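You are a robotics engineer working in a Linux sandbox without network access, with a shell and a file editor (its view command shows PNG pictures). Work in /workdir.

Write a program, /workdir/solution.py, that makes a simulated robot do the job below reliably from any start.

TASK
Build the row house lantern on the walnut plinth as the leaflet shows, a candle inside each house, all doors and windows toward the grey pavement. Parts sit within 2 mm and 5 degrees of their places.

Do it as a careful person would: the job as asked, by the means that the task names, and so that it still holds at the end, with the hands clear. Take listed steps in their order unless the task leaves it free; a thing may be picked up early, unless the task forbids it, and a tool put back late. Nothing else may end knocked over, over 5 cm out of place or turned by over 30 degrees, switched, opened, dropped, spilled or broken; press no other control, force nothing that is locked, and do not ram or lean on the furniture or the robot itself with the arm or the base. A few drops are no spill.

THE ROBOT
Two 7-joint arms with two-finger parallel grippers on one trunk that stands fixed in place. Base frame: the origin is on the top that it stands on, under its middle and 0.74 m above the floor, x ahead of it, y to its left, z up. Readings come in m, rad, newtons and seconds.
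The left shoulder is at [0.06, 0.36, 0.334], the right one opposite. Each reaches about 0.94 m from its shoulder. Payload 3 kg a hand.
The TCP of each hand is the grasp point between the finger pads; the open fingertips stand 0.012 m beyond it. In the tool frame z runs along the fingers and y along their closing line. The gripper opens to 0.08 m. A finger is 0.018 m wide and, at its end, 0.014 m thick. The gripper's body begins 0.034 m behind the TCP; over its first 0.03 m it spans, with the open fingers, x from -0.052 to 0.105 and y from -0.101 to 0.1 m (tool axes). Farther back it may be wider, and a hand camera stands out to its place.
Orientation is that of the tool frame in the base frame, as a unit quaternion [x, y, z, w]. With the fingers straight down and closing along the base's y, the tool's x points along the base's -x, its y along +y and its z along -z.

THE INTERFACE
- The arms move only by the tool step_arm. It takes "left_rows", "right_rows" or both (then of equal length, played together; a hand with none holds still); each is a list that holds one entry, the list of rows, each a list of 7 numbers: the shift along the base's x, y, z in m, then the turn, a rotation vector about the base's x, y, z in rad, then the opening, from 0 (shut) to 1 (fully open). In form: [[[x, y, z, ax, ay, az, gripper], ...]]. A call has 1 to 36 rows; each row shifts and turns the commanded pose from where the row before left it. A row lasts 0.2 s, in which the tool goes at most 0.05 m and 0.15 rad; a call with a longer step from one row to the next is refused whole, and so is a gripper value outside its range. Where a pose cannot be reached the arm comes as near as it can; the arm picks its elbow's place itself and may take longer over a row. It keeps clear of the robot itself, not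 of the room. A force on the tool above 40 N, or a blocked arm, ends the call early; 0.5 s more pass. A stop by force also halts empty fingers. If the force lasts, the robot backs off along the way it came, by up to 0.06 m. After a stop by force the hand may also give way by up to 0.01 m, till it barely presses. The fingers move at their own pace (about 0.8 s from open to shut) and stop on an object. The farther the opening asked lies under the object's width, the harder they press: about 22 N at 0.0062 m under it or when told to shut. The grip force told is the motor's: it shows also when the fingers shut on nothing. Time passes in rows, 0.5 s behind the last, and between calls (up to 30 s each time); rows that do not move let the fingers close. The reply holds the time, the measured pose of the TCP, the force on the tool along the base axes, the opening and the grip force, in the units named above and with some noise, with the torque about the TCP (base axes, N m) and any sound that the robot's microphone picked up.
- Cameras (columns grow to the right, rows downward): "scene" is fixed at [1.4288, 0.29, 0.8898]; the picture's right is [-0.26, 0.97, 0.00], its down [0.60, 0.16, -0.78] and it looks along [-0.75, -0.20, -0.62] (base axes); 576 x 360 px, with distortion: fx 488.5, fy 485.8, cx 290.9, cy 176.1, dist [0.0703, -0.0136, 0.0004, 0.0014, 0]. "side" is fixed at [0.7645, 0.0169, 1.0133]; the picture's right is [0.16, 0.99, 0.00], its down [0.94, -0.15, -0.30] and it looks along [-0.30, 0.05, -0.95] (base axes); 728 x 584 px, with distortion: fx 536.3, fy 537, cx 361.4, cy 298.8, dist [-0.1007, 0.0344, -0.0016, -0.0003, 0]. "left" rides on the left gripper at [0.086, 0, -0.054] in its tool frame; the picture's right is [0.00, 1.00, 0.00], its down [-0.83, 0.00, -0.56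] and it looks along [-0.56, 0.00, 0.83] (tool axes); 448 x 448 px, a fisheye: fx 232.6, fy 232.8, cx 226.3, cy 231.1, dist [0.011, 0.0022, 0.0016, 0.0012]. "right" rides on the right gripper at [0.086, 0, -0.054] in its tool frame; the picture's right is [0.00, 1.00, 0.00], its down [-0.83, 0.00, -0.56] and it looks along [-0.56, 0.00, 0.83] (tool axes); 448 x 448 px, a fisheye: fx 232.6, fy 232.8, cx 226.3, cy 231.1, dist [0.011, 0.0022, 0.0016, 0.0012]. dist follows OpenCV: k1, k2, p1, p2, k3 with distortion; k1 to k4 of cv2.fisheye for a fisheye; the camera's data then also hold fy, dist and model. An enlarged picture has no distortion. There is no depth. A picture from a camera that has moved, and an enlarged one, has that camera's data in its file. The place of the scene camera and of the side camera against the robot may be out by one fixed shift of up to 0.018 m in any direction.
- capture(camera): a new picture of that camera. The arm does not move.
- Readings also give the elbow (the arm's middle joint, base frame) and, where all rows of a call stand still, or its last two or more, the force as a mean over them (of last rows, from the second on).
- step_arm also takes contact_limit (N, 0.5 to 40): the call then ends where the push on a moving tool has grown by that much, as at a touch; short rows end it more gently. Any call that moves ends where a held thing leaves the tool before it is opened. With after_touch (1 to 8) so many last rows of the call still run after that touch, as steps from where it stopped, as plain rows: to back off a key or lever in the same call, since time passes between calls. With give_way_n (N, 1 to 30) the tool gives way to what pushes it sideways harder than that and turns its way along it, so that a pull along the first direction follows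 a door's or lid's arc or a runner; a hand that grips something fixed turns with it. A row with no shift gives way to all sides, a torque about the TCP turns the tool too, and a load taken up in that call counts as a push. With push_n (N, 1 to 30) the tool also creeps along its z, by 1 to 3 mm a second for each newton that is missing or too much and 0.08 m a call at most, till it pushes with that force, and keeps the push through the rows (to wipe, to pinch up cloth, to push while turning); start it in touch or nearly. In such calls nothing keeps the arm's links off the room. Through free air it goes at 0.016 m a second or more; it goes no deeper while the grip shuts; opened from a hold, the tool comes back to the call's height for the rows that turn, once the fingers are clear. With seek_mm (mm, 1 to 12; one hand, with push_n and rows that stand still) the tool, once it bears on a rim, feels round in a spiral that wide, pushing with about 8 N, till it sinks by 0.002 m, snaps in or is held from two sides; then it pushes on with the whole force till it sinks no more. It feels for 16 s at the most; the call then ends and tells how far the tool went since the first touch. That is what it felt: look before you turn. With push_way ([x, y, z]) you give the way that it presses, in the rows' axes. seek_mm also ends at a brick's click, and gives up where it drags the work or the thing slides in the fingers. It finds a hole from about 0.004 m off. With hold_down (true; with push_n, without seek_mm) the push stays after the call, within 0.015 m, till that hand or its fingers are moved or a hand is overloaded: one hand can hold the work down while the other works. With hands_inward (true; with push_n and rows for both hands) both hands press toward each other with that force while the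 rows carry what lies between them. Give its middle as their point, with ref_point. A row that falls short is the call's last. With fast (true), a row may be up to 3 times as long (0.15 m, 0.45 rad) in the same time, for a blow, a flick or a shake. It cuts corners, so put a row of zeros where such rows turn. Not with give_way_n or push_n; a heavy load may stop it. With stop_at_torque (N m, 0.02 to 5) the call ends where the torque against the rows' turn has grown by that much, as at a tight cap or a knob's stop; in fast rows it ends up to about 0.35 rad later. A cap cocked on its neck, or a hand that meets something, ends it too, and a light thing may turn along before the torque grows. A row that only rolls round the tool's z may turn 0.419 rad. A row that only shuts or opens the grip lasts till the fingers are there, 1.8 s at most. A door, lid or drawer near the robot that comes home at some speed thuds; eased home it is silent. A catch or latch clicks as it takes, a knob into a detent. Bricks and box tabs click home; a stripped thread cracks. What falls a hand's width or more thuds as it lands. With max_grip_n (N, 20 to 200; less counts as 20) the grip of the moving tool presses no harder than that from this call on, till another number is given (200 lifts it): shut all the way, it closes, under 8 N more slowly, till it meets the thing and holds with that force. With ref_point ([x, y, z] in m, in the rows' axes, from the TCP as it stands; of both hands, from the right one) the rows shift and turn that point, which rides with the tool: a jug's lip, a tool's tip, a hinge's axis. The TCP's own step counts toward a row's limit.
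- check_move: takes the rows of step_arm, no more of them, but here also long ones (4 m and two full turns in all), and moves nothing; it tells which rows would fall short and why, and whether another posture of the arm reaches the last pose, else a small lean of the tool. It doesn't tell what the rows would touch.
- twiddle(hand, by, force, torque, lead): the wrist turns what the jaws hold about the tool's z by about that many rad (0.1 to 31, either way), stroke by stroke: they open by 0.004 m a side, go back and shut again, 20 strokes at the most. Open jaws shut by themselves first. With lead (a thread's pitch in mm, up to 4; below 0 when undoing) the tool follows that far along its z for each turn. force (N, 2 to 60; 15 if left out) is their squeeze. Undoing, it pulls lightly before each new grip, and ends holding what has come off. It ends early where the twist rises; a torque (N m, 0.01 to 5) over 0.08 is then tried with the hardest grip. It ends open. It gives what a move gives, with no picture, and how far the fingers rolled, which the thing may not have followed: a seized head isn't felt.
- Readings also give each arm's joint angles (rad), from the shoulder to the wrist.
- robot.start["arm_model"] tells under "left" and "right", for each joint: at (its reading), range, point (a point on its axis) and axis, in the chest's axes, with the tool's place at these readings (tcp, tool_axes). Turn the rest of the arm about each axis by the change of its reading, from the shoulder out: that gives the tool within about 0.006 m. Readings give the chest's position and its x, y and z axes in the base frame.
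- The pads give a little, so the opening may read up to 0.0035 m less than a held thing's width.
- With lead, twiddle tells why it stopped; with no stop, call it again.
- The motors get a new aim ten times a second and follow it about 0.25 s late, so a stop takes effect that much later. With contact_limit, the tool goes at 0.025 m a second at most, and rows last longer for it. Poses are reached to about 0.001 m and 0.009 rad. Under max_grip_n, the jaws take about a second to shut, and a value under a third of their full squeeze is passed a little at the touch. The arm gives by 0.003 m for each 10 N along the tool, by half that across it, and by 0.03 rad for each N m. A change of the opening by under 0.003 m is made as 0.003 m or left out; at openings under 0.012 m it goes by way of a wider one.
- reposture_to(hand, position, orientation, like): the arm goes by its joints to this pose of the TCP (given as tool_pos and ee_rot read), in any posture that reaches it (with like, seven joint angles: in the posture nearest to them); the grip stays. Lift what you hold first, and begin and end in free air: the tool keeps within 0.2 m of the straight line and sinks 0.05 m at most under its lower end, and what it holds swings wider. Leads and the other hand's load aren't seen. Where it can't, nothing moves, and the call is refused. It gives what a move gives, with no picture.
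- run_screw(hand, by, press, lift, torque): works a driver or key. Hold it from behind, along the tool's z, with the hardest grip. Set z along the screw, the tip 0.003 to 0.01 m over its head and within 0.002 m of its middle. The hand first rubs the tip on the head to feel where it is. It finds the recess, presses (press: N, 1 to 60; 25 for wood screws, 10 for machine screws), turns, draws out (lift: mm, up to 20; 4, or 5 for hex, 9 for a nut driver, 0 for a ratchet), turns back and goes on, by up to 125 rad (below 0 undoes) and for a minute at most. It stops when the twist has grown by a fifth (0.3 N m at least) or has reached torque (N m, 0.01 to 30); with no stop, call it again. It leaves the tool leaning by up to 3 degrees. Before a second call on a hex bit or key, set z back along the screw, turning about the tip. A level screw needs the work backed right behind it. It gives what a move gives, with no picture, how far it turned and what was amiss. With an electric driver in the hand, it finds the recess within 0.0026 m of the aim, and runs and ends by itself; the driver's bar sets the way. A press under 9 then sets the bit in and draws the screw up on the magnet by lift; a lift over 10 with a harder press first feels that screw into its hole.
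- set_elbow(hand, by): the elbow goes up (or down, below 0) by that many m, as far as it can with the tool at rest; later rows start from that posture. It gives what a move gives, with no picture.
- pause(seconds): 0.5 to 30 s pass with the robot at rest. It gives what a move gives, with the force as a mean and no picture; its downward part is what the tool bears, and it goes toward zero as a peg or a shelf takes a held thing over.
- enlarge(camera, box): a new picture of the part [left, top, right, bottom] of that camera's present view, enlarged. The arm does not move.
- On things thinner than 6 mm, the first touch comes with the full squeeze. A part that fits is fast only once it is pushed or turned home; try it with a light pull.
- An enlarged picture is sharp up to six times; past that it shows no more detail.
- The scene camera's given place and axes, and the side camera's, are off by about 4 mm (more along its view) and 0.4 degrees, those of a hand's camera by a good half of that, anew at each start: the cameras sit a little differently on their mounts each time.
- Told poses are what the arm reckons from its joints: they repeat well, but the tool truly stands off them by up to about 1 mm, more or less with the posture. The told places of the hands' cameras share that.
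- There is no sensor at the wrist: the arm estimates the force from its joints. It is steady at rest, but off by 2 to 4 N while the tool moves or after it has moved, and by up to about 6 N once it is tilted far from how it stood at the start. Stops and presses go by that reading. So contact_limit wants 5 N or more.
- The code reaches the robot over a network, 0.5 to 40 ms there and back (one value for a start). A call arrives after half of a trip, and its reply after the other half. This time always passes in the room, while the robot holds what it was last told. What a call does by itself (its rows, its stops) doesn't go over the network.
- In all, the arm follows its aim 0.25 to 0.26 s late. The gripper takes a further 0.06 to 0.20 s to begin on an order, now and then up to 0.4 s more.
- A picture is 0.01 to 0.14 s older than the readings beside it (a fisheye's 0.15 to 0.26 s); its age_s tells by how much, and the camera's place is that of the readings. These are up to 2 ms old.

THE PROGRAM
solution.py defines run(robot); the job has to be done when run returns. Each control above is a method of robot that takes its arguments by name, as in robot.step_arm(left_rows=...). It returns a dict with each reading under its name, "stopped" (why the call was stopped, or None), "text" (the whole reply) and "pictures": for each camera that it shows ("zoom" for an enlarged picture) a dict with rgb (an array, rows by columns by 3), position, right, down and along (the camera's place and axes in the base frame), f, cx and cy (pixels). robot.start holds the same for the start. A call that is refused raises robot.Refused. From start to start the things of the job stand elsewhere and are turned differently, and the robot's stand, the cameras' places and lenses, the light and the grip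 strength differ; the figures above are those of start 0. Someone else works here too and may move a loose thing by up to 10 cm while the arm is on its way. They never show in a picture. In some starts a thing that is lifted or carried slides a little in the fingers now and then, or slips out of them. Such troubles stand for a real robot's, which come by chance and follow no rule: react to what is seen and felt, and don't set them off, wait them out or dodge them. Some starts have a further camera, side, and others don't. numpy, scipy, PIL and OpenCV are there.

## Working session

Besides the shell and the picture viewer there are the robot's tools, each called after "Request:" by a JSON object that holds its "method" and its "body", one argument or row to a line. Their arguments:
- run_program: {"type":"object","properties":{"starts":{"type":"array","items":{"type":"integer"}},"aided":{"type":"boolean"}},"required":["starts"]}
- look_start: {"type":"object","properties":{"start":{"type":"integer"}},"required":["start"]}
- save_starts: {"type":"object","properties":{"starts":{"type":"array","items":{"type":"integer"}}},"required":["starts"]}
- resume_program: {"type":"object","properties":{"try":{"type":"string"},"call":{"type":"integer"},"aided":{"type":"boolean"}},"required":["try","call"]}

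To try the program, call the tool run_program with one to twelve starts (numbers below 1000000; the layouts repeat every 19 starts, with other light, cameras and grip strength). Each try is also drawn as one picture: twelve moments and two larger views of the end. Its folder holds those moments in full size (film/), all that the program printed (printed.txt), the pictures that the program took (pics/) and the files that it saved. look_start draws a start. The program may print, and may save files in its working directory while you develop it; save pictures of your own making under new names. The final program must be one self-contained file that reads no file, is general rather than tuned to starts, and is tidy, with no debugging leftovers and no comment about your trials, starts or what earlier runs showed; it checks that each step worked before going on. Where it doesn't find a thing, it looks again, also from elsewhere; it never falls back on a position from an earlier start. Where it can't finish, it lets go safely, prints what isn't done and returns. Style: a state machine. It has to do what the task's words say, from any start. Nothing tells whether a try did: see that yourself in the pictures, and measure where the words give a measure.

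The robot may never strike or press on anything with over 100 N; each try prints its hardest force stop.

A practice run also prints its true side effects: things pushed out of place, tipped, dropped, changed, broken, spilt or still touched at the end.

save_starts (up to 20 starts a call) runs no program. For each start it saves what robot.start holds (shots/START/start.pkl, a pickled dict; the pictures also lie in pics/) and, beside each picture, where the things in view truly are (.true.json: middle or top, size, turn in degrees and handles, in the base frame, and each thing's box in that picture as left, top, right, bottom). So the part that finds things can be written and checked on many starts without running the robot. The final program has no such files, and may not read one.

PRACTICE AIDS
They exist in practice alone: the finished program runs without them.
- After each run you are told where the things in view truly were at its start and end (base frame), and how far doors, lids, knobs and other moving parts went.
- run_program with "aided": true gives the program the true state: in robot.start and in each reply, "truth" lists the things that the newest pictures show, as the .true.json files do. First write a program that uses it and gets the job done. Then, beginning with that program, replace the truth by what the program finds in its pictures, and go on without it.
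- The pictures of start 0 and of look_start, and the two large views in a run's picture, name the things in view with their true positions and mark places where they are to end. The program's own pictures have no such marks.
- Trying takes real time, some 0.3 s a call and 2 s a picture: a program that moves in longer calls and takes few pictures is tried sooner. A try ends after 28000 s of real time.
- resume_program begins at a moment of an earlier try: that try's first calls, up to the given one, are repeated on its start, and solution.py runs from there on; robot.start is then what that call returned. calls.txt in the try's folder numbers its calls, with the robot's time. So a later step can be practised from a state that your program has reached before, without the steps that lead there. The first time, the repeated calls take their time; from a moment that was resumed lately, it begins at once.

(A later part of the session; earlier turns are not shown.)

```bash
cd /workdir; cat dev/src/p5_see.py
```

```text
# ---------------------------------------------------------------- pictures

# Each paint as the logs of brightness, red over green and green over blue, in a light
# that makes the table TABLE_COLOUR: three means, then three spreads.
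TABLE_COLOUR = np.array([176.0, 166.0, 136.0])
PAINTS = {
    'table': (5.05, 0.06, 0.19, 0.18, 0.018, 0.024),
    'floor': (4.8, 0.07, 0.13, 0.15, 0.02, 0.025),
    'wood': (4.15, 0.35, 0.28, 0.4, 0.05, 0.05),
    'walnut': (3.95, 0.23, 0.23, 0.3, 0.05, 0.06),
    'white': (5.25, 0.0, 0.07, 0.3, 0.022, 0.033),
    'pale': (5.05, 0.12, 0.23, 0.25, 0.04, 0.05),
    'grey': (4.84, 0.0, 0.08, 0.15, 0.02, 0.03),
    'red': (4.1, 0.78, 0.25, 0.55, 0.18, 0.11),
    'teal': (4.25, -0.4, 0.08, 0.45, 0.14, 0.05),
    'yellow': (4.7, 0.22, 0.68, 0.4, 0.06, 0.16),
    'navy': (4.4, -0.09, -0.16, 0.3, 0.04, 0.06),
    'slate': (4.2, -0.03, 0.04, 0.45, 0.03, 0.04),
    'clay': (4.6, 0.53, 0.33, 0.35, 0.07, 0.06),
    'green': (4.3, -0.3, 0.53, 0.28, 0.08, 0.09),
}
BACKGROUND = ('table', 'wood', 'walnut', 'floor')
CAMERA_SLOPE = 34 * DEG
# The share of a thing's edges that a picture must bear out for each degree of belief.
CERTAIN, SURE, LIKELY, FAINT = 0.65, 0.5, 0.4, 0.3


def sample(image, pixels):
    pixels = np.asarray(pixels, np.float32)
    return cv2.remap(image, pixels.reshape(len(pixels), -1, 2), None, cv2.INTER_LINEAR).reshape(
        pixels.shape[:-1] + image.shape[2:])


def camera_frame(data):
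    axes = np.stack([data['right'], data['down'], data['along']], 1)
    return pose(data['position'], Rotation.from_matrix(axes).as_matrix())


class Picture:
    """An enlarged picture from a hand camera, and maps worked out from it, of which the latest are kept."""

    def __init__(self, camera, data):
        self.camera, self.told, self.rgb = camera, camera_frame(data), data['rgb']
        self.focus, self.middle = data['f'], np.array([data['cx'], data['cy']]) - 0.5
        arm = camera.arm
        self.tool = arm.tool
        self.hand = [Thing(FINGER, arm.tool @ frame) for frame in finger_frames(arm.gap)] + [Thing(PALM, arm.tool)]
        self.load = [arm.load.at(arm.tool @ arm.load.frame)] if arm.load else []

    @property
    def frame(self):
        return self.told @ self.camera.error

    @property
    def eye(self):
        return self.frame[:3, 3]

    def project(self, points):
        """The pixels of points, and their depths."""
        local = carry(inverse(self.frame), points)
        depths = np.maximum(local[..., 2], MM)
        return local[..., :2] * (self.focus / depths)[..., None] + self.middle, depths

    def frames(self, points, border=4):
        pixels = self.project(points)[0]
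        return ((pixels > border) & (pixels < np.array(self.rgb.shape[1::-1]) - 1 - border)).all(-1)

    def unhidden(self, points, covers):
        result, eye = np.ones(len(points), bool), self.eye
        for thing in self.hand + self.load + covers:
            result[result] = ~thing.hides(eye, points[result])
        return result

    def shows(self, points, covers):
        result = self.frames(points)
        result[result] = self.unhidden(points[result], covers)
        return result

    def grain(self, point):
        """The size of a pixel at a point."""
        return self.project(point)[1] / self.focus

    @property
    def balanced(self):
        return cv2.GaussianBlur((self.rgb * self.camera.gains).astype(np.float32), (0, 0), 0.8)

    @property
    @lru_cache(6)
    def tone(self):
        return np.sqrt(self.balanced + 10)

    @property
    @lru_cache(3)
    def colours(self):
        red, green, blue = cv2.split(np.log(self.balanced + 8))
        return np.stack([(red + green + blue) / 3, red - green, green - blue])

    def likelihood(self, paint):
        mean, spread = np.float32(PAINTS[paint]).reshape(2, 3, 1, 1)
        return (1 + (((self.colours - mean) / spread) ** 2).sum(0) / 10) ** -6.5 / spread.prod()

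    @cached_property
    def background(self):
        return 4 + sum(self.likelihood(paint) for paint in BACKGROUND)

    @lru_cache(16)
    def painted(self, paint):
        """For each pixel, the odds (0 to 1) that it shows a paint and not the background."""
        own = self.likelihood(paint)
        return own / (self.background + own * (paint not in BACKGROUND))

    @property
    @lru_cache(6)
    def thin_edges(self):
        """At each edge pixel, a vector at twice the angle of the edge's normal."""
        across, down = (cv2.Sobel(self.tone, cv2.CV_32F, k, 1 - k) / 8 for k in (1, 0))
        xx, xy, yy = dots(across, across), dots(across, down), dots(down, down)
        angle, strength = np.arctan2(2 * xy, xx - yy), np.hypot(2 * xy, xx - yy)
        grid = np.indices(strength.shape)[::-1].transpose(1, 2, 0)
        step = np.stack([np.cos(angle / 2), np.sin(angle / 2)], -1)
        crest = (strength >= sample(strength, grid + step)) & (strength > sample(strength, grid - step))
        faint = max(0.1 ** 2, 10 * np.median(strength))
        weight = crest * strength / (strength + faint)
        return np.float32(np.stack([weight * np.cos(angle), weight * np.sin(angle)], -1))

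    @lru_cache(12)
    def edges(self, grade):
        """The thin edges, spread over some pixels with their height kept; two grades double the spread."""
        blur = 2 ** (grade / 2)
        return cv2.GaussianBlur(self.thin_edges, (0, 0), blur) * np.float32(2.5 * blur)


class Camera:
    """A hand's camera.  error corrects its told place, gains its colours."""

    def __init__(self, arm):
        data = arm.robot.start['pictures'][arm.name]
        self.arm, self.focus, self.middle = arm, data['f'], np.array([data['cx'], data['cy']])
        self.size = np.array(data['rgb'].shape[1::-1])
        self.mount = inverse(arm.tool) @ camera_frame(data)
        self.error, self.gains, self.calibrated = np.eye(4), None, False

    def viewpoint(self, target, azimuth, slope, distance):
        """The tool's pose that shows a target from an azimuth, at a slope off the vertical."""
        rotation = hand_turn(azimuth, CAMERA_SLOPE - slope)
        camera = pose(rotation=rotation) @ self.mount
        return pose(target - distance * camera[:3, 2] - camera[:3, 3], rotation)

    def enlarge(self, direction, half):
        """A picture round a direction (angles right and down from the axis), half as wide as that angle."""
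        half = np.clip(half * self.focus, self.size[0] / 12, self.size[0] / 3)
        middle = np.clip(self.middle + np.array(direction) * self.focus, half + 30, self.size - half - 30)
        box = [int(corner) for corner in (*(middle - half), *(middle + half))]
        return Picture(self, self.arm.robot.enlarge(camera=self.arm.name, box=box)['pictures']['zoom'])

    def picture_of(self, point, radius):
        local = carry(inverse(self.arm.tool @ self.mount), point)
        direction = unit(local[:2]) * np.arctan2(length(local[:2]), local[2])
        return self.enlarge(direction, np.arctan2(radius, length(local)))

    def balance(self, pictures, points):
        """Sets the gains from points of the table's plane, most of which are bare table."""
        colours = np.concatenate([sample(picture.rgb, picture.project(points[picture.shows(points, [])])[0])
                                  for picture in pictures]).astype(float)
        red, _, blue = colours.T
        warm = colours[(red > blue * np.percentile(red / (blue + 1), 15))]
        ranked = warm[np.argsort(warm.sum(1))]
        self.gains = TABLE_COLOUR / np.median(ranked[len(ranked) // 2:], axis=0)


# ---------------------------------------------------------------- fitting shapes to pictures

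@dataclass
class Outline:
    """The edge samples of a thing that a picture shows."""
    points: np.ndarray
    across: np.ndarray
    spans: np.ndarray
    normals: np.ndarray

    @classmethod
    def of(cls, thing, picture, shown, most=None):
        shape, frame = thing.shape, picture.frame
        index = shape.edges_seen(carry(inverse(thing.frame), frame[:3, 3]))
        if most and len(index) > most:
            index = index[np.linspace(0, len(index) - 1, most).astype(int)]
        points = carry(thing.frame, shape.edge_points[index])
        keep = shown(points)
        index, points = index[keep], points[keep]
        across = np.cross(unit(points - frame[:3, 3]), shape.edge_ways[index] @ thing.frame[:3, :3].T)
        return cls(points, unit(across), shape.edge_spans[index] * length(across), across @ frame[:3, :2])

    def response(self, picture, blur, shifts):
        """How well each sample, at each shift, lies on an edge that runs its way: -1 to 1."""
        x, y = unit(self.normals).T
        edges = picture.edges(max(0, round(2 * np.log2(blur / picture.grain(self.points.mean(0))))))
        found = sample(edges, picture.project(self.points + shifts[:, None])[0])
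        return np.clip(found[..., 0] * (x * x - y * y) + found[..., 1] * (2 * x * y), -1, 1)

    def offsets(self, picture, reach):
        """How far each sample lies from the edge near it, and the weight of that finding."""
        pixels, depths = picture.project(self.points)
        normals = unit(self.normals)
        grains = depths / picture.focus * length(self.across @ picture.frame[:3, :2])
        reach = max(1.5, round(reach / grains.mean()))
        steps = np.arange(-reach - 1, reach + 1.1, 0.5)
        lines = pixels[:, None] + steps[:, None] * normals[:, None]
        profile = sum(sample(picture.tone, lines + side * normals[:, None, ::-1] * (-1, 1)) for side in (-2, 0, 2)) / 3
        slope = length(profile[:, 2:] - profile[:, :-2])
        before, middle, after = slope[:, :-2], slope[:, 1:-1], slope[:, 2:]
        merit = ((middle > before) & (middle >= after)) * np.sqrt(middle) * np.exp(-0.85 * (steps[2:-2] / reach) ** 2)
        best = np.arange(len(merit)), merit.argmax(1)
        before, middle, after = before[best], middle[best], after[best]
        found = steps[2:-2][best[1]] + 0.25 * (before - after) / np.minimum(before - 2 * middle + after, -1e-9)
        trust = (merit[best] > 0) * middle ** 2 / (middle ** 2 + 0.15 ** 2)
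        offsets = np.where(trust > 0, found, 0) * grains
        outlying = 1 + (offsets / (0.4 * reach * grains)) ** 2
        return offsets, trust / outlying * self.spans / (2 * MM) / ((0.35 * MM) ** 2 + (0.5 * grains) ** 2)

    def leverage(self, pivot):
        """How a shift and a turn about a pivot move each sample across its edge."""
        return np.hstack([self.across, np.cross(self.points - pivot, self.across)])


def paint_response(thing, picture, shown, shifts, most=80):
    """For each shift, how well the thing's faces show their paints (-1 to 1), or None."""
    index, slants = thing.shape.skin_seen(carry(inverse(thing.frame), picture.eye))
    index, slants = (array[::1 + len(index) // most] for array in (index, slants))
    points = carry(thing.frame, thing.shape.skin[index])
    keep = shown(points)
    points, slants, paints = points[keep], slants[keep], thing.shape.paints[thing.shape.skin_faces[index[keep]]]
    total = np.zeros(len(shifts))
    for paint in set(paints):
        pixels = picture.project(points[paints == paint] + shifts[:, None])[0]
        total += sample(2 * picture.painted(paint) - 1, pixels) @ slants[paints == paint]
    return total / (slants.sum() + 1e-9)


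def unit_range(values):
    return values / (values.max() + 1e-9)


def matches(thing, frames, shifts, pictures, covers, blur, shy=0.0, apart=np.pi):
    """The thing at those of these poses and shifts that fit best, each in another place or turned apart.

    A shy search prefers the near.
    """
    def turns(start):
        return np.arccos(np.clip((np.tensordot(np.array(frames)[:, :3, :3], start[:3, :3]) - 1) / 2, -1, 1))

    scores = -shy * len(pictures) * (unit_range(turns(thing.frame))[:, None] + unit_range(length(shifts)))
    for (i, frame), picture in itertools.product(enumerate(frames), pictures):
        def shown(points):
            return picture.unhidden(points, covers)
        outline = Outline.of(thing.at(frame), picture, shown, 140)
        if len(outline.points) > 10:
            scores[i] += outline.response(picture, blur, shifts) @ outline.spans / outline.spans.sum()
            scores[i] += 0.4 * paint_response(thing.at(frame), picture, shown, shifts)
    while True:
        i, j = np.unravel_index(scores.argmax(), scores.shape)
        yield thing.at(shifted(frames[i], shifts[j]))
        scores[np.ix_(turns(frames[i]) <= apart, length(shifts - shifts[j]) < 3.5 * blur)] = -np.inf


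def sweep(*search):
    return next(matches(*search))


def slack(shift, rise, tip, spin, axes=np.eye(3)):
    """How firmly a pose is known beforehand, from its spreads along and about axes."""
    spreads = np.array([*np.broadcast_to(shift, 2), rise, *np.broadcast_to(tip, 2), spin])
    both = np.kron(np.eye(2), axes)
    return both @ np.diag(spreads ** -2.0) @ both.T


STANDING = slack(10 * MM, 0.01 * MM, 0.005 * DEG, 10 * DEG)
CLOSE_UP = slack(2 * MM, 0.5 * MM, 0.02 * DEG, 2 * DEG)
TUMBLED = slack(10 * MM, 3 * MM, 6 * DEG, 10 * DEG)
LYING = slack(5 * MM, 0.5 * MM, 3 * DEG, 5 * DEG)
ON_TABLE = slack(10 * MM, 0.3 * MM, 0.05 * DEG, 10 * DEG)
STACKED = slack(5 * MM, 1 * MM, 0.05 * DEG, 5 * DEG)
MOUNTED = slack(2.5 * MM, 3.5 * MM, 0.2 * DEG, 0.2 * DEG)


def refine(thing, pictures, covers, firmness=STANDING, reaches=(1.5, 1.0, 0.7, 0.5)):
    """The thing, moved until its edges lie on those of the pictures."""
    moved = np.zeros(6)
    for reach in reaches:
        matrix, pull = firmness.copy(), -firmness @ moved
        for picture in pictures:
            outline = Outline.of(thing, picture, lambda points: picture.shows(points, covers))
            if len(outline.points) > 5:
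                offsets, weights = outline.offsets(picture, reach * MM)
                leverage = outline.leverage(thing.centre)
                matrix += leverage.T * weights @ leverage
                pull += leverage.T * weights @ offsets
        step = np.linalg.solve(matrix, pull)
        moved += step
        thing = thing.at(nudged(thing.frame, step, thing.centre))
    return thing


@dataclass
class Fit:
    """How well pictures bear out a thing.

    seen is the length of its edges in view, edges the share of them that is there, paint the
    share of its faces in the right colour, and evidence a sum that ranks rival readings.
    """
    thing: Thing
    seen: float = 0.0
    edges: float = 0.0
    paint: float = 0.0
    evidence: float = 0.0

    @classmethod
    def of(cls, thing, pictures, covers, blur=0.6 * MM):
        fit, still = cls(thing), np.zeros((1, 3))
        for picture in pictures:
            def shown(points):
                return picture.shows(points, covers)
            outline = Outline.of(thing, picture, shown)
            if len(outline.points) > 5:
                span = outline.spans.sum()
                fit.seen += span
                fit.edges += outline.response(picture, blur, still)[0] @ outline.spans
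                fit.paint += span * (1 + paint_response(thing, picture, shown, still)[0]) / 2
        fit.evidence = fit.edges - 0.35 * fit.seen
        fit.edges, fit.paint = fit.edges / (fit.seen + 1e-9), fit.paint / (fit.seen + 1e-9)
        return fit


def adjust(camera, whole, parts, pictures, covers):
    """The parts of a whole, fitted to pictures from several sides.

    With them it corrects the camera's error, and each picture's place for the arm's error there.
    """
    first, parts = 6 + 6 * len(parts), [part.at(part.frame) for part in parts]
    firmness = block_diag(MOUNTED, ON_TABLE, *[STACKED] * (len(parts) - 1), np.eye(3 * len(pictures)) / (0.5 * MM) ** 2)

    def take(step):
        camera.error = camera.error @ pose(step[:3], turn(step[3:6]))
        for part, own in zip(parts, step[6:first].reshape(-1, 6)):
            part.frame = nudged(part.frame, own, part.centre)
        for picture, own in zip(pictures, step[first:].reshape(-1, 3)):
            picture.told = shifted(picture.told, own)
        return step

    moved = take(np.append(np.zeros(first), [whole.centre - settle(whole, [picture], covers, 8 * MM).centre
                                             for picture in pictures]))
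    for reach in (2.0, 1.5, 1.0, 0.7, 0.5, 0.5):
        matrix, pull = firmness.copy(), -firmness @ moved
        for (i, picture), (k, part) in itertools.product(enumerate(pictures), enumerate(parts)):
            others = covers + parts[:k] + parts[k + 1:]
            outline = Outline.of(part, picture, lambda points: picture.shows(points, others))
            if len(outline.points) > 8:
                offsets, weights = outline.offsets(picture, reach * MM)
                leverage = np.zeros((len(offsets), len(moved)))
                leverage[:, :6] = -outline.leverage(picture.eye) @ np.kron(np.eye(2), picture.frame[:3, :3])
                leverage[:, 6 + 6 * k:12 + 6 * k] = outline.leverage(part.centre)
                leverage[:, first + 3 * i:first + 3 * i + 3] = -outline.across
                matrix += 0.3 * leverage.T * weights @ leverage
                pull += 0.3 * leverage.T * weights @ offsets
        moved += take(np.linalg.solve(matrix, pull))
    return parts


def square(reach, count, first=X, second=Y):
    """Shifts on a grid, count of them to each side of the middle."""
    steps = np.linspace(-reach, reach, 2 * count + 1)
    return (steps[:, None, None] * first + steps[:, None] * second).reshape(-1, 3)


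def turned(thing, angles, axis=Z):
    """The thing's pose, turned about its middle by each of the angles."""
    return [nudged(thing.frame, np.append(np.zeros(3), angle * axis), thing.centre) for angle in angles]


def is_round(thing):
    return thing.kind.spun and abs(thing.frame[2, 2]) > 0.9


def settle(thing, pictures, covers, reach, firmness=STANDING):
    """The thing at its best fit within a reach of where it is thought to be."""
    while reach > 1.5 * MM:
        step = reach / 6
        angles = [0] if is_round(thing) else np.arange(-1, 2) * min(2 * step / thing.shape.radius, 8 * DEG)
        thing = sweep(thing, turned(thing, angles), square(reach, 6), pictures, covers, max(0.6 * step, 0.5 * MM), 0.04)
        reach = 1.3 * step
    return refine(thing, pictures, covers, firmness)


def settle_freely(thing, pictures, covers):
    """The thing at its best fit within some degrees and millimetres, every way."""
    cube = np.array(list(itertools.product((-1, 0, 1), repeat=3)))
    shifts = np.array(list(itertools.product(np.linspace(-1, 1, 5), repeat=3)))
    for play, reach in ((7 * DEG, 4 * MM), (3.5 * DEG, 2 * MM)):
        frames = [nudged(thing.frame, np.append(np.zeros(3), play * axis), thing.centre) for axis in cube]
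        thing = sweep(thing, frames, reach * shifts, pictures, covers, 0.4 * reach, 0.02)
    return refine(thing, pictures, covers, TUMBLED, (2, 1.5, 1, 0.7, 0.5))


def settle_held(thing, picture):
    """The fit of a held thing, which may have slid between the pads or, less likely, swivelled."""
    ahead, closing, along = picture.tool[:3, :3].T
    picture.load = []

    def slid(frame, play):
        guess = sweep(thing.at(frame), [frame], square(15 * MM, 8, ahead, along), [picture], [], 1.2 * MM, 0.1)
        frames = turned(guess, np.linspace(-1.3, 1.3, 5) * play, closing)
        return sweep(guess, frames, square(3 * MM, 8, ahead, along), [picture], [], 0.5 * MM, 0.02), play

    def rated(guess, play):
        firmness = slack(1 * MM, 1 * MM, (0.1 * DEG, play), 0.1 * DEG, picture.tool[:3, :3])
        fit = Fit.of(refine(guess, [picture], [], firmness), [picture], [], 0.3 * MM)
        swivel = length(turn_between(thing.frame[:3, :3], fit.thing.frame[:3, :3]))
        oddness = play / (40 * DEG) + swivel / (400 * DEG) + length(fit.thing.centre - thing.centre) / (150 * MM)
        return fit.seen * (fit.edges - 0.15 - oddness), fit.thing

    readings = [rated(thing, 0.1 * DEG), rated(*slid(thing.frame, 0.3 * DEG))]
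    for swivels in ((0,), (-28, -21, -14, -7, 7, 14, 21, 28)):
        readings += [rated(*slid(frame, 3 * DEG)) for frame in turned(thing, np.array(swivels) * DEG, closing)]
        fit = Fit.of(max(readings, key=lambda pair: pair[0])[1], [picture], [])
        if fit.edges > CERTAIN:
            break
    return fit
```

```bash
cd /workdir; cat dev/src/p0_head.py dev/src/p2_kit.py; ls runs/036_start234 runs/036_start234/film; ls runs/036_start234/pics | wc -l; wc -l runs/036_start234/calls.txt
```

```text
"""Builds the row house lantern on its plinth.

The hand cameras find every thing by fitting a model of its edges and colours to
enlarged pictures.  A planner tests each grip against models of the arms and of all
that stands on the table.  A state machine takes the parts in the leaflet's order:
locate, plan, grasp, carry, seat, verify.
"""
import heapq
import itertools
from collections import Counter
from dataclasses import dataclass, replace
from enum import Enum, auto
from functools import cached_property, lru_cache

import cv2
import numpy as np
from scipy.linalg import block_diag
from scipy.spatial.transform import Rotation

MM = 1e-3
DEG = np.pi / 180
X, Y, Z = np.eye(3)


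# ---------------------------------------------------------------- poses

def turn(vector):
    """The rotation matrix of a rotation vector."""
    return cv2.Rodrigues(np.asarray(vector, float))[0]


def turn_between(start, end):
    """The rotation vector that takes one rotation matrix to another."""
    return Rotation.from_matrix(end @ start.T).as_rotvec()


def pose(position=(0, 0, 0), rotation=np.eye(3)):
    result = np.eye(4)
    result[:3, :3], result[:3, 3] = rotation, position
    return result


def inverse(frame):
    return pose(-frame[:3, :3].T @ frame[:3, 3], frame[:3, :3].T)


def carry(frame, points):
    """Points given in a frame, as seen from that frame's parent."""
    return points @ frame[:3, :3].T + frame[:3, 3]


def shifted(frame, shift):
    return pose(frame[:3, 3] + shift, frame[:3, :3])


def nudged(frame, step, pivot):
    """A frame shifted by step[:3] and turned by step[3:] about a pivot."""
    rotation = turn(step[3:])
    return pose(pivot + step[:3] + rotation @ (frame[:3, 3] - pivot), rotation @ frame[:3, :3])


def heading(frame):
    return np.arctan2(frame[1, 0] - frame[0, 1], frame[0, 0] + frame[1, 1])


def level(azimuth):
    return np.array([np.cos(azimuth), np.sin(azimuth), 0])


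def levelled(frame):
    return pose(frame[:3, 3], turn(heading(frame) * Z))


def lean(frame):
    """The angle between a frame's z and the vertical."""
    return np.arccos(np.clip(frame[2, 2], -1, 1))


def wrapped(angle):
    return (angle + np.pi) % (2 * np.pi) - np.pi


def length(vectors):
    return np.linalg.norm(vectors, axis=-1)


def unit(vectors):
    return vectors / (length(vectors)[..., None] + 1e-15)


def dots(first, second):
    return np.einsum('...i,...i', first, second)
# ---------------------------------------------------------------- the kit (sizes in mm)

WIDTH, DEPTH = 28, 26
GROUND_HEIGHT, UPPER_HEIGHT, WALL = 42, 36, 8.7
SLAB, PITCH, ROW, DISC = 16, 58.5, 5, 0.4
TREE_PEGS = ((-108, -15, SLAB), (108, -15, SLAB))
FLAT_PEG, MANSARD_PEG = (12, 10, 14), (-8, 12, 27)
TRAY_FLOOR = 5


def facade(x, half, low, high, paint, out=0.3):
    corners = ((-half, low), (half, low), (half, high), (-half, high))
    return patch([(x + a, -DEPTH - out, z) for a, z in corners], paint)


def window(x, half, low, high):
    return [facade(x, half, low + 1, high - 0.5, '-', 0.2),
            facade(x, half + 1.7, low - 2, low + 0.3, 'white', 0.6),
            facade(x, half + 1.7, high, high + 3, 'white', 0.5)]


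def peg(x, y, z):
    return lathed([(0, z), (4, z), (4, z + 7.8), (2.8, z + 9), (0, z + 9)], 'pale', x, y, 16)


def storey(paint, height, front):
    top = height + 5
    return Shape([boxy([(24, 22, 0), (WIDTH, DEPTH, 0), (WIDTH, DEPTH, height), (23.1, 21.1, height),
                  (23.1, 21.1, top - 1.3), (21.8, 19.8, top), (19.3, 17.3, top), (19.3, 17.3, height - 4),
                  (24, 22, height - 4), (24, 22, 0)],
                 f'{paint} {paint} {paint} pale pale pale - - -')] + front)


def ground_floor(paint):
    door = [facade(-13.3, 8, 0.5, 34, 'white'), facade(-13.3, 6, 1, 31, '-', 0.5)]
    return storey(paint, GROUND_HEIGHT, door + window(10.6, 8.2, 14, 33))


def upper_floor(paint):
    return storey(paint, UPPER_HEIGHT, window(-12, 5.4, 9, 28) + window(12, 5.4, 9, 28))


def roof(profile, paint):
    return boxy([(0, 0, 8), (24, 22, 8), (24, 22, 0), (WIDTH, DEPTH, 0)] + profile,
                '- - ' + f'{paint} ' * (len(profile) + 1))


def gable_roof():
    return Shape([roof([(WIDTH, DEPTH, 9), (0.2, DEPTH, 35), (0, 0, 35)], 'navy'),
                  patch([(x, -DEPTH - 0.4, 16.4 + z) for x, z in circle(5, 16)], 'white')])


def flat_roof():
    return Shape([roof([(WIDTH, DEPTH, 14), (0, 0, 14)], 'white'), peg(*FLAT_PEG),
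                  block((-WIDTH, WIDTH), (-DEPTH, -20), (14, 20), 'white')])


def mansard_roof():
    return Shape([roof([(WIDTH, DEPTH, 9), (19.2, DEPTH, 27), (0, 0, 27)], 'slate'), peg(*MANSARD_PEG),
                  facade(-9, 4.2, 10, 21, 'white', 1), facade(9, 4.2, 10, 21, 'white', 1)])


def candle():
    return Shape([lathed([(0, 0), (17.5, 0), (17.5, 16.6), (0, 16.6)], 'white'),
                  lathed([(0, 17), (1.5, 17), (4, 22), (0.8, 31.5), (0, 31.5)], 'yellow', sides=12)])


def chimney_pot():
    return Shape([lathed([(4.5, 0), (7, 0), (7, 18), (8, 18), (8, 22), (4.5, 22), (4.5, 0)],
                         'clay clay clay clay clay -', sides=20)], 1.5 * MM)


def tree():
    return Shape([lathed([(0, 0), (12, 0), (12, 14), (4, 14), (4, 26), (6.5, 26), (13, 33), (13, 48), (3, 64), (0, 64)],
                         '- - - - green green green green green', sides=20)])


def wedge(x, i, j):
    """One of the four corners of the socket at x."""
    def ring(inset, z):
        a, b, leg = 23.1 - inset, 21.1 - inset, 18 - 3.4 * inset
        return [(x + i * u, ROW + j * v, z) for u, v in ((a, b), (a - leg, b), (a, b - leg))][::i * j]
    rings = [ring(0, SLAB), ring(0, SLAB + 3.8), ring(1.2, SLAB + 5)]
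    return loft([[np.mean(rings[0], 0)] * 3, *rings, [np.mean(rings[-1], 0)] * 3], 'pale')


def plinth():
    rounding = [(1.4, 0), (0.3, 0.5), (0, 1.6), (0, SLAB - 1.6), (0.3, SLAB - 0.5), (1.4, SLAB)]
    lofts = [boxy([(0, 0, 0), *((125 - inset, 45 - inset, z) for inset, z in rounding), (0, 0, SLAB)], 'walnut'),
             block((-87.3, 87.3), (-42.2, -25.2), (SLAB, SLAB + 1.3), 'grey')]
    for x in (-PITCH, 0, PITCH):
        lofts.append(patch([(x + a, ROW + b, SLAB + DISC) for a, b in circle(17.5, 24)], 'yellow'))
        lofts += [wedge(x, i, j) for i in (-1, 1) for j in (-1, 1)]
    return Shape(lofts + [peg(*where) for where in TREE_PEGS], 3 * MM)


def tray():
    """The outside of a tray, and its floor and rims as its bulk."""
    a, b, height = 126, 123, 12
    rims = [block((-a - 1, a + 1), side * np.array([b - 8, b + 1]), (0, height)) for side in (-1, 1)]
    rims += [block(side * np.array([a - 8, a + 1]), (-b - 1, b + 1), (0, height)) for side in (-1, 1)]
    return Shape([block((-a, a), (-b, b), (0, height - 1), 'wood')], 8 * MM,
                 rims + [block((-a, a), (-b, b), (0, TRAY_FLOOR))])


def leaflet():
    """The leaflet's face with its dark view from above, and the board with its stand as its bulk."""
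    sheet, panel = (patch([(xs[i], y, zs[j]) for i, j in ((0, 0), (1, 0), (1, 1), (0, 1))], paint)
                    for xs, y, zs, paint in (((-211, 211), 0, (0, 305), 'white'), ((11, 191), -0.5, (13, 77), '-')))
    board, stand = block((-213, 213), (-1, 40), (0, 308)), block((-213, 213), (0, 130), (0, 120))
    return Shape([sheet, panel], 10 * MM, [board, stand])


def holds(height, shifts=(), heights=(), across=None, endwise=None):
    """Where the pads may lie, the best first: closing axis (x, y, z are 0, 1, 2), shift along the face, height."""
    along = [(0, height)] + [(0, z) for z in heights] + [(s * x, height) for x in shifts for s in (-1, 1)]
    crosswise = [] if across is None else [(0, x, z - height + across) for x, z in along]
    ends = [] if endwise is None else [(2, s * 7, endwise) for s in (-1, 1)]
    return [(1, x, z) for x, z in along] + crosswise + ends


class Kind:
    """A sort of thing.

    paint is the colour that picks it out, pads says where it may be held, a spun one is round,
    pitch is its turn about its x as it stands, and rim the height of the walls of one that is open at the top.
    """

    def __init__(self, name, shape, paint, pads=(), spun=False, width=2 * DEPTH, pitch=0, rim=None):
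        self.name, self.shape, self.paint, self.pads, self.spun = name, shape, paint, pads, spun
        self.widths, self.stand, self.rim = (2 * WIDTH * MM, width * MM, 2 * shape.half[2]), turn(pitch * DEG * X), rim


COLOURS = ('red', 'teal', 'yellow')
GROUND = {paint: Kind(f'{paint} ground floor', ground_floor(paint), paint, holds(33, (11, 19), (37, 22, 10), 33),
                      rim=GROUND_HEIGHT) for paint in COLOURS}
UPPER = {paint: Kind(f'{paint} upper floor', upper_floor(paint), paint, holds(27, (11, 19), (31, 18, 10), 27),
                     rim=UPPER_HEIGHT) for paint in COLOURS}
GABLE = Kind('gable roof', gable_roof(), 'navy', holds(15, (9,), (18, 21), 12))
FLAT = Kind('flat roof', flat_roof(), 'white', holds(12.5, (11, 19), (15, 17.5, 7), 12.5))
MANSARD = Kind('mansard roof', mansard_roof(), 'slate', holds(17, (10,), (20, 23), 12))
CANDLE = Kind('candle', candle(), 'white', holds(17, (), (19.5, 8)), True, 35)
CHIMNEY = Kind('chimney pot', chimney_pot(), 'clay', holds(17, (3.5, 5.5, 7), (21, 13, 6), endwise=11), True, 16)
TREE = Kind('tree', tree(), 'green', holds(42, (4,), (47, 36), endwise=32), True, 26)
PLINTH = Kind('plinth', plinth(), 'walnut')
TRAY = Kind('tray', tray(), 'wood')
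LEAFLET = Kind('leaflet', leaflet(), 'white', pitch=-30)
runs/036_start234:
calls.txt
film
film.png
pics
printed.txt
solution.py

runs/036_start234/film:
00_0s.png
01_53s.png
02_102s.png
03_166s.png
04_239s.png
05_383s.png
06_535s.png
07_803s.png
08_963s.png
09_1212s.png
10_1444s.png
11_1690s.png
946
1313 runs/036_start234/calls.txt
```

View /workdir/runs/036_start234/film.png

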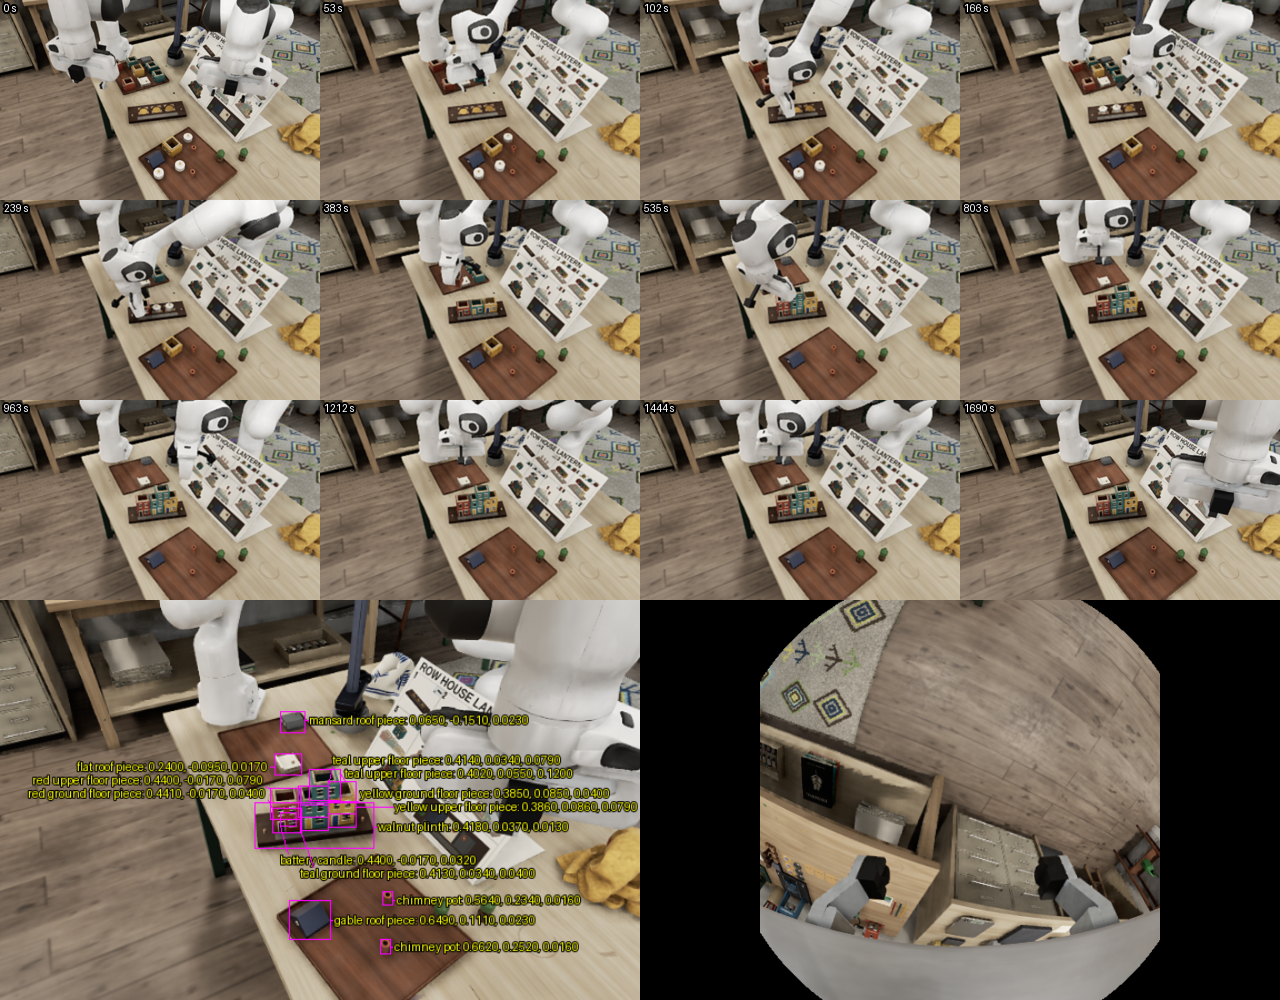

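```bash
cd /workdir; cat dev/src/p4_arm.py; cut -c1-150 runs/036_start234/calls.txt | grep -n -i -E "slip|left the|stopped" | head
```

```text
# ---------------------------------------------------------------- the arms

ROW_SHIFT, ROW_TURN, ROWS_PER_CALL = 45 * MM, 0.14, 36
JOINT_MARGIN, ELBOW_BEND, WRIST_BEND, LEAST_AGILITY = 0.1, 0.62, -0.25, 0.011
WRIST_OFFSET, WRIST_HEIGHT = 0.088, 0.21
TOUCH, EASY_BEARING = 7, 60 * DEG
CRUISE_ROOM, LINK_ROOM, LEAST_ROOM = 15 * MM, 8 * MM, 0.8 * MM
LOOSE, UNSEEN, SAFE_HEIGHT = 0.07, 0.29, 0.42
CLIMBS = np.array([0, 0.03, 0.06, 0.1, 0.16, 0.24, 0.32])
WRIST = ((0.1, 0.058), (0.13, 0.06), (0.17, 0.052), (0.205, 0.055), (0.24, 0.055))
FOREARM = ((0, -0.01, 0.06), (0, 0.075, 0.058), (0.07, 0.085, 0.045), (0.14, 0.065, 0.048),
           (0.21, 0.02, 0.07), (0.3, 0, 0.075))


class Halted(Exception):
    """A move did not get where it was sent."""


@dataclass
class Way:
    """The tool's poses up to a place above the end, those of the descent, and the arm's last posture."""
    lead: list
    descent: list
    posture: np.ndarray

    @property
    def poses(self):
        return self.lead + self.descent


def eased(steps):
    """Shares of a way that begin and end slowly, none of them longer than one of so many steps."""
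    count = int(np.ceil(steps)) + 2
    speeds = np.minimum(1, (np.minimum(np.arange(count), np.arange(count)[::-1]) + 0.7) / 2)
    return np.cumsum(speeds) / speeds.sum()


def glide(start, end, swing=None, about=None, shift=ROW_SHIFT):
    """The tool's poses, row by row, from start to end.

    swing is its turn about the vertical; with about, it keeps to an arc round that point.
    """
    if swing is None:
        swing = wrapped(hand_azimuth(end) - hand_azimuth(start))
    rest = Rotation.from_matrix((turn(swing * Z) @ start[:3, :3]).T @ end[:3, :3]).as_rotvec()
    first, last = start[:3, 3], end[:3, 3]
    span = length(last - first)
    if about is not None:
        near, far = (complex(*(point - about)[:2]) for point in (first, last))
        spiral = np.log(far / near)
        span = np.hypot(abs(spiral) * max(abs(near), abs(far)), last[2] - first[2])
    poses, steps = [], max(span / shift, (abs(swing) + length(rest)) / ROW_TURN)
    for share in eased(steps) if steps > 1e-3 else []:
        position = first + share * (last - first)
        if about is not None:
            point = near * np.exp(share * spiral)
            position[:2] = about[0] + point.real, about[1] + point.imag
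        poses.append(pose(position, turn(share * swing * Z) @ start[:3, :3] @ turn(share * rest)))
    return poses


def raised(tool, rise):
    """A pose of the tool that is so much higher, along the plane of the pads."""
    way = Z - tool[2, 1] * tool[:3, 1]
    return shifted(tool, rise * way / way[2])


def bulk_points(gap, load):
    """Some points on the hand and on what it holds, in the tool frame."""
    hand = hand_points(gap)[::3]
    return hand if load is None else np.concatenate([hand, carry(load.frame, load.shape.hull[::4])])


def sweeps_clear(things, poses, points, room):
    """Whether points on the tool keep some room from things in each of the poses."""
    return not poses or clearance(things, np.concatenate([carry(frame, points) for frame in poses]), reach=room) >= room


class Arm:
    """One arm: its readings, a model of its joints and links, and its moves."""

    def __init__(self, robot, name):
        self.robot, self.name = robot, name
        model = robot.start['arm_model'][name]
        chest = pose(robot.start['chest position'], np.array(robot.start['chest axes']).T)
        self.zero, self.limits = np.array(model['at']), np.array(model['range'])
        self.limits[[3, 5], 0] = ELBOW_BEND - JOINT_MARGIN, WRIST_BEND - JOINT_MARGIN
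        self.pivots = carry(chest, np.array(model['point']))
        self.axes = unit(np.array(model['axis'])) @ chest[:3, :3].T
        self.home = chest @ pose(model['tcp'], np.array(model['tool_axes']).T)
        self.twists = np.zeros((7, 4, 4))
        self.twists[:, :3, :3] = np.cross(np.eye(3), self.axes[:, None])
        self.twists[:, :3, 3] = np.cross(self.pivots, self.axes)
        self.base = self.pivots[0] * (1, 1, 0)
        self.pedestal = fixture([PEDESTAL], *self.base[:2])
        self.span = length(self.chain(np.eye(7)[3] * ELBOW_BEND)[1][5] - self.pivots[1])
        self.read(robot.start)
        self.order = min(self.gap, WIDE_OPEN)
        self.load = None

    def read(self, reply):
        """Takes the readings of a reply; returns why its call was stopped, or None."""
        rotation = Rotation.from_quat(reply[self.name + '_ee_rot']).as_matrix()
        self.tool = pose(reply[self.name + '_tool_pos'], rotation)
        self.joints = np.array(reply[self.name + '_joint angles'])
        self.gap = reply[self.name + '_finger_gap']
        return reply.get('stopped')

    # -- the model

    def chain(self, joints):
        """The tool's pose and the joints' pivots and axes in a posture."""
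        angles = (joints - self.zero)[:, None, None]
        frames = np.eye(4) + np.sin(angles) * self.twists + (1 - np.cos(angles)) * self.twists @ self.twists
        for i in range(1, 7):
            frames[i] = frames[i - 1] @ frames[i]
        pivots = (frames[:, :3, :3] @ self.pivots[..., None])[..., 0] + frames[:, :3, 3]
        return frames[6] @ self.home, pivots, (frames[:, :3, :3] @ self.axes[..., None])[..., 0]

    def follow(self, joints, poses, caution=1.0):
        """The postures that the arm takes along poses, or None where it would near a limit or a singular posture.

        The margin to the limits grows along the way, as the forecast gets less sure; caution scales it.
        """
        first, postures, agilities = joints, [], []
        for target in poses:
            margin = caution * min(JOINT_MARGIN, 0.015 + 0.003 * len(postures))
            low = np.minimum(self.limits[:, 0] + margin, first - 0.02)
            high = np.maximum(self.limits[:, 1] - margin, first + 0.02)
            before = joints
            for share in (0.5, 1, 1):
                tool, pivots, axes = self.chain(joints)
                error = np.append(target[:3, 3] - tool[:3, 3], cv2.Rodrigues(target[:3, :3] @ tool[:3, :3].T)[0])
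                effect = np.hstack([np.cross(axes, tool[:3, 3] - pivots), axes])
                joints = joints + effect @ np.linalg.solve(effect.T @ effect + 1e-7 * np.eye(6), share * error)
            agilities.append(abs(np.linalg.det(effect.T @ effect)) ** 0.5)
            if (joints < low).any() or (joints > high).any() or np.abs(joints - before).max() > 0.45:
                return None
            if agilities[-1] < min(caution * LEAST_AGILITY, 0.8 * agilities[0]):
                return None
            postures.append(joints)
        return postures

    def links(self, joints):
        """Balls that enclose the links from the shoulder's housing to the flange: centres and radii."""
        tool, pivots, axes = self.chain(joints)
        shoulder, elbow, wrist, back, side = *pivots[[1, 3, 5]], -tool[:3, 2], np.sign(self.base[1])
        inward, upward = -side * axes[5], np.sign(axes[4] @ (elbow - wrist)) * axes[4]
        balls = [(shoulder + 0.095 * side * axes[1] - 0.035 * Z, 0.04),
                 (shoulder + 0.45 * (pivots[2] - shoulder), 0.055), (elbow, 0.11)]
        balls += [(tool[:3, 3] + along * back, radius) for along, radius in WRIST]
        balls += [(wrist + along * upward + aside * inward, radius) for along, aside, radius in FOREARM]
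        return tuple(np.array(column) for column in zip(*balls))

    def links_clear(self, postures, things, room):
        if not postures:
            return True
        centres, radii = (np.concatenate(column) for column in zip(*map(self.links, postures)))
        return clearance([thing for thing in things if thing is not self.pedestal], centres, radii) >= room

    def route(self, joints, start, end, things, gap, load=None, ceiling=LOOSE, leeway=0.0, caution=1.0):
        """A free way up, across above a ceiling and down, or None.  With leeway it may pass closer to things."""
        hand, laden = bulk_points(gap, None), bulk_points(gap, load)
        hand_room, link_room = LEAST_ROOM - leeway, LINK_ROOM - 2 * leeway
        swing = wrapped(hand_azimuth(end) - hand_azimuth(start))
        base = ceiling + CRUISE_ROOM - min(carry(frame, laden)[:, 2].min() - frame[2, 3] for frame in (start, end))
        heights = np.unique(np.maximum(base + CLIMBS, min(start[2, 3], end[2, 3])))
        for swing in (swing, swing - 2 * np.pi * np.sign(swing)):
            for height in heights:
                first, last = (raised(frame, max(0, height - frame[2, 3])) for frame in (start, end))
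                up, across, down = glide(start, first), glide(first, last, swing, self.base), glide(last, end)
                if not sweeps_clear(things, across, laden, CRUISE_ROOM):
                    continue
                postures = self.follow(joints, up + across + down, caution)
                if postures is None or not self.links_clear(postures[-1:], things, link_room):
                    break
                if not sweeps_clear(things, down, hand, hand_room):
                    return None
                rising, onward = postures[:len(up)], postures[len(up):]
                if self.links_clear(rising, things, 0) and self.links_clear(onward, things, link_room):
                    return Way(up + across, down, postures[-1] if postures else joints)
        return None

    def reaches(self, tool):
        """Whether the wrist can come near enough to a pose of the tool."""
        x, y, z = carry(inverse(tool), self.pivots[1])
        return np.hypot(np.hypot(x, y) - WRIST_OFFSET, z + WRIST_HEIGHT) < self.span

    def bearing(self, point):
        return np.arctan2(*(point[:2] - self.base[:2])[::-1])

    def postures(self, point):
        """The azimuths and elbow swings from which a point may be worked at, the plainest first."""
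        azimuth = np.clip(self.bearing(point), -EASY_BEARING, EASY_BEARING)
        return [(azimuth, swing * DEG * np.sign(self.base[1])) for swing in (0, 50, 90, -50)]

    def easy_posture(self, azimuth, swing=0.0):
        """A high posture that points toward an azimuth and has the elbow swung to one side."""
        hand, joints = np.sign(self.axes[0, 2]), np.array([0, 0.27, 0, 1.55, 0, np.pi - 1.82, 0])
        upright = self.chain(joints)[0]
        for _ in range(round(abs(swing) / 0.1)):
            joints = self.follow(joints + 0.1 * np.sign(swing) * hand * np.array([1, 0, -1, 0, 0, 0, 0]), [upright])[0]
        return joints + azimuth * hand * np.eye(7)[0]

    # -- the moves

    def rows(self, poses):
        return [[*(after[:3, 3] - before[:3, 3]), *turn_between(before[:3, :3], after[:3, :3]), self.order / WIDE_OPEN]
                for before, after in zip([self.tool] + poses, poses)]

    def play(self, rows, **guards):
        """Plays rows; returns why they were stopped, or None.  A part that slips out halts the whole move."""
        for chunk in np.array_split(rows, -(-len(rows) // ROWS_PER_CALL)) if rows else ():
            stopped = self.read(self.robot.step_arm(**{self.name + '_rows': [chunk.tolist()]}, **guards))
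            if stopped and 'left the tool' in stopped:
                raise Halted('the part has slipped out')
            if stopped:
                return stopped
        return None

    def drive(self, poses):
        """Moves along poses, all the way."""
        stopped = self.play(self.rows(poses))
        if stopped or poses and length(self.tool[:3, 3] - poses[-1][:3, 3]) > 8 * MM:
            raise Halted(stopped or 'the arm fell short')

    def feel_down(self, end, last_bit):
        """Feels its way down to a pose, slowly over the last bit; returns how far above it the tool stops."""
        for height, shift in ((last_bit, 10 * MM), (0, 2 * MM)):
            if self.play(self.rows(glide(self.tool, raised(end, height), shift=shift)), contact_limit=TOUCH):
                break
        return self.tool[2, 3] - end[2, 3]

    def trim(self, end):
        """Nudges the tool sideways until it stands exactly over a pose."""
        for near_enough in np.linspace(0.25, 0.5, 14) * MM:
            error = (end - self.tool)[:3, 3] * (1, 1, 0)
            if length(error) < near_enough or self.play(self.rows([shifted(self.tool, 0.6 * error)])):
                break

    def can_drive(self, poses):
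        rows = self.rows(poses[::-1 - len(poses) // ROWS_PER_CALL][::-1])
        return not rows or 'would fall short' not in self.robot.check_move(**{self.name + '_rows': [rows]})['text']

    def grip(self, gap):
        self.order = min(gap, WIDE_OPEN)
        for _ in range(2):
            if not self.play([[0] * 6 + [self.order / WIDE_OPEN]]):
                break

    def settle(self):
        self.read(self.robot.pause(seconds=0.5))

    def lift(self, rise):
        self.play(self.rows(glide(self.tool, raised(self.tool, rise))))

    def stand(self, azimuth, swing=0.0):
        """Rises clear of everything, swings away from the mast and goes into an easy posture."""
        outward, bearing = np.sign(self.base[1]), self.bearing(self.tool[:3, 3])
        first = outward * max(outward * bearing, -EASY_BEARING)
        if self.tool[2, 3] < SAFE_HEIGHT - 0.05 or first != bearing:
            self.lift(max(0, UNSEEN - self.tool[2, 3]))
            radius = np.clip(length((self.tool[:3, 3] - self.base)[:2]), 0.45, 0.6)
            high = self.base + radius * level(first) + SAFE_HEIGHT * Z
            ways = [glide(self.tool, pose(high, turn(twist * Z) @ self.tool[:3, :3])) for twist in (0, 0.5, -0.5)]
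            self.play(self.rows(next((way for way in ways if self.follow(self.joints, way)), ways[0])))
        for step in np.linspace(first, azimuth, 2 + int(abs(azimuth - first) / (75 * DEG)))[1:]:
            self.reposture(self.easy_posture(step, swing))

    def reposture(self, joints, tries=4):
        """Goes by the joints into a posture.  Where the robot finds no way, the tool is led a part of it."""
        tool = self.chain(joints)[0]
        try:
            stopped = self.read(self.robot.reposture_to(
                hand=self.name, position=tool[:3, 3].tolist(), like=joints.tolist(),
                orientation=Rotation.from_matrix(tool[:3, :3]).as_quat().tolist()))
        except self.robot.Refused as refusal:
            if tries == 1:
                raise Halted(str(refusal))
            change = (joints - self.joints) / 4
            poses = [self.chain(self.joints + share * change)[0] for share in eased(np.abs(change).sum() / 0.06)]
            self.play(self.rows([shifted(frame, max(0, self.tool[2, 3] - frame[2, 3]) * Z) for frame in poses]))
            return self.reposture(joints, tries - 1)
        if stopped:
            raise Halted(stopped)
```

```bash
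cd /workdir; head -3 runs/036_start234/calls.txt | cut -c1-200; awk '{t=$0; if (NR>=455 && NR<=540) print substr(t,1,130)}' runs/036_start234/calls.txt
```

```text
1 1.6 s step_arm
2 4.0 s reposture_to
3 6.6 s reposture_to
455 510.9 s check_move
456 510.9 s check_move
457 514.6 s step_arm
458 515.6 s pause
459 515.6 s enlarge
460 515.7 s enlarge
461 516.0 s check_move
462 517.1 s step_arm
463 518.4 s step_arm
464 520.5 s step_arm
465 521.2 s step_arm
466 521.9 s step_arm
467 522.6 s step_arm
468 523.5 s step_arm
469 523.6 s check_move
470 525.7 s step_arm
471 526.7 s pause
472 526.8 s enlarge
473 526.8 s enlarge
474 527.0 s check_move
475 529.5 s step_arm
476 530.5 s pause
477 530.5 s enlarge
478 530.5 s check_move
479 533.8 s step_arm
480 534.9 s pause
481 534.9 s enlarge
482 535.0 s check_move
483 537.8 s step_arm
484 538.8 s pause
485 538.8 s enlarge
486 538.9 s check_move
487 546.0 s step_arm
488 547.0 s pause
489 547.0 s enlarge
490 549.4 s check_move
491 549.4 s check_move
492 549.4 s check_move
493 556.4 s step_arm
494 557.4 s pause
495 557.4 s enlarge
496 557.4 s check_move
497 558.7 s step_arm
498 559.8 s step_arm
499 561.2 s step_arm
500 562.6 s step_arm
501 562.6 s check_move
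502 562.6 s check_move
503 564.7 s step_arm
504 565.7 s pause
505 567.2 s step_arm
506 568.7 s step_arm
507 574.1 s reposture_to
508 574.1 s check_move
509 580.0 s step_arm
510 581.0 s pause
511 581.0 s enlarge
512 581.0 s enlarge
513 581.1 s enlarge
514 581.1 s enlarge
515 581.1 s enlarge
516 581.1 s check_move
517 583.2 s step_arm
518 584.2 s pause
519 584.2 s enlarge
520 584.2 s enlarge
521 584.2 s enlarge
522 584.3 s enlarge
523 584.3 s enlarge
524 584.3 s check_move
525 586.4 s step_arm
526 587.4 s pause
527 587.4 s enlarge
528 587.4 s enlarge
529 587.4 s enlarge
530 587.5 s enlarge
531 587.5 s enlarge
532 587.5 s check_move
533 589.6 s step_arm
534 590.6 s pause
535 590.6 s enlarge
536 590.6 s enlarge
537 590.6 s enlarge
538 590.6 s enlarge
539 590.6 s enlarge
540 599.8 s check_move
```

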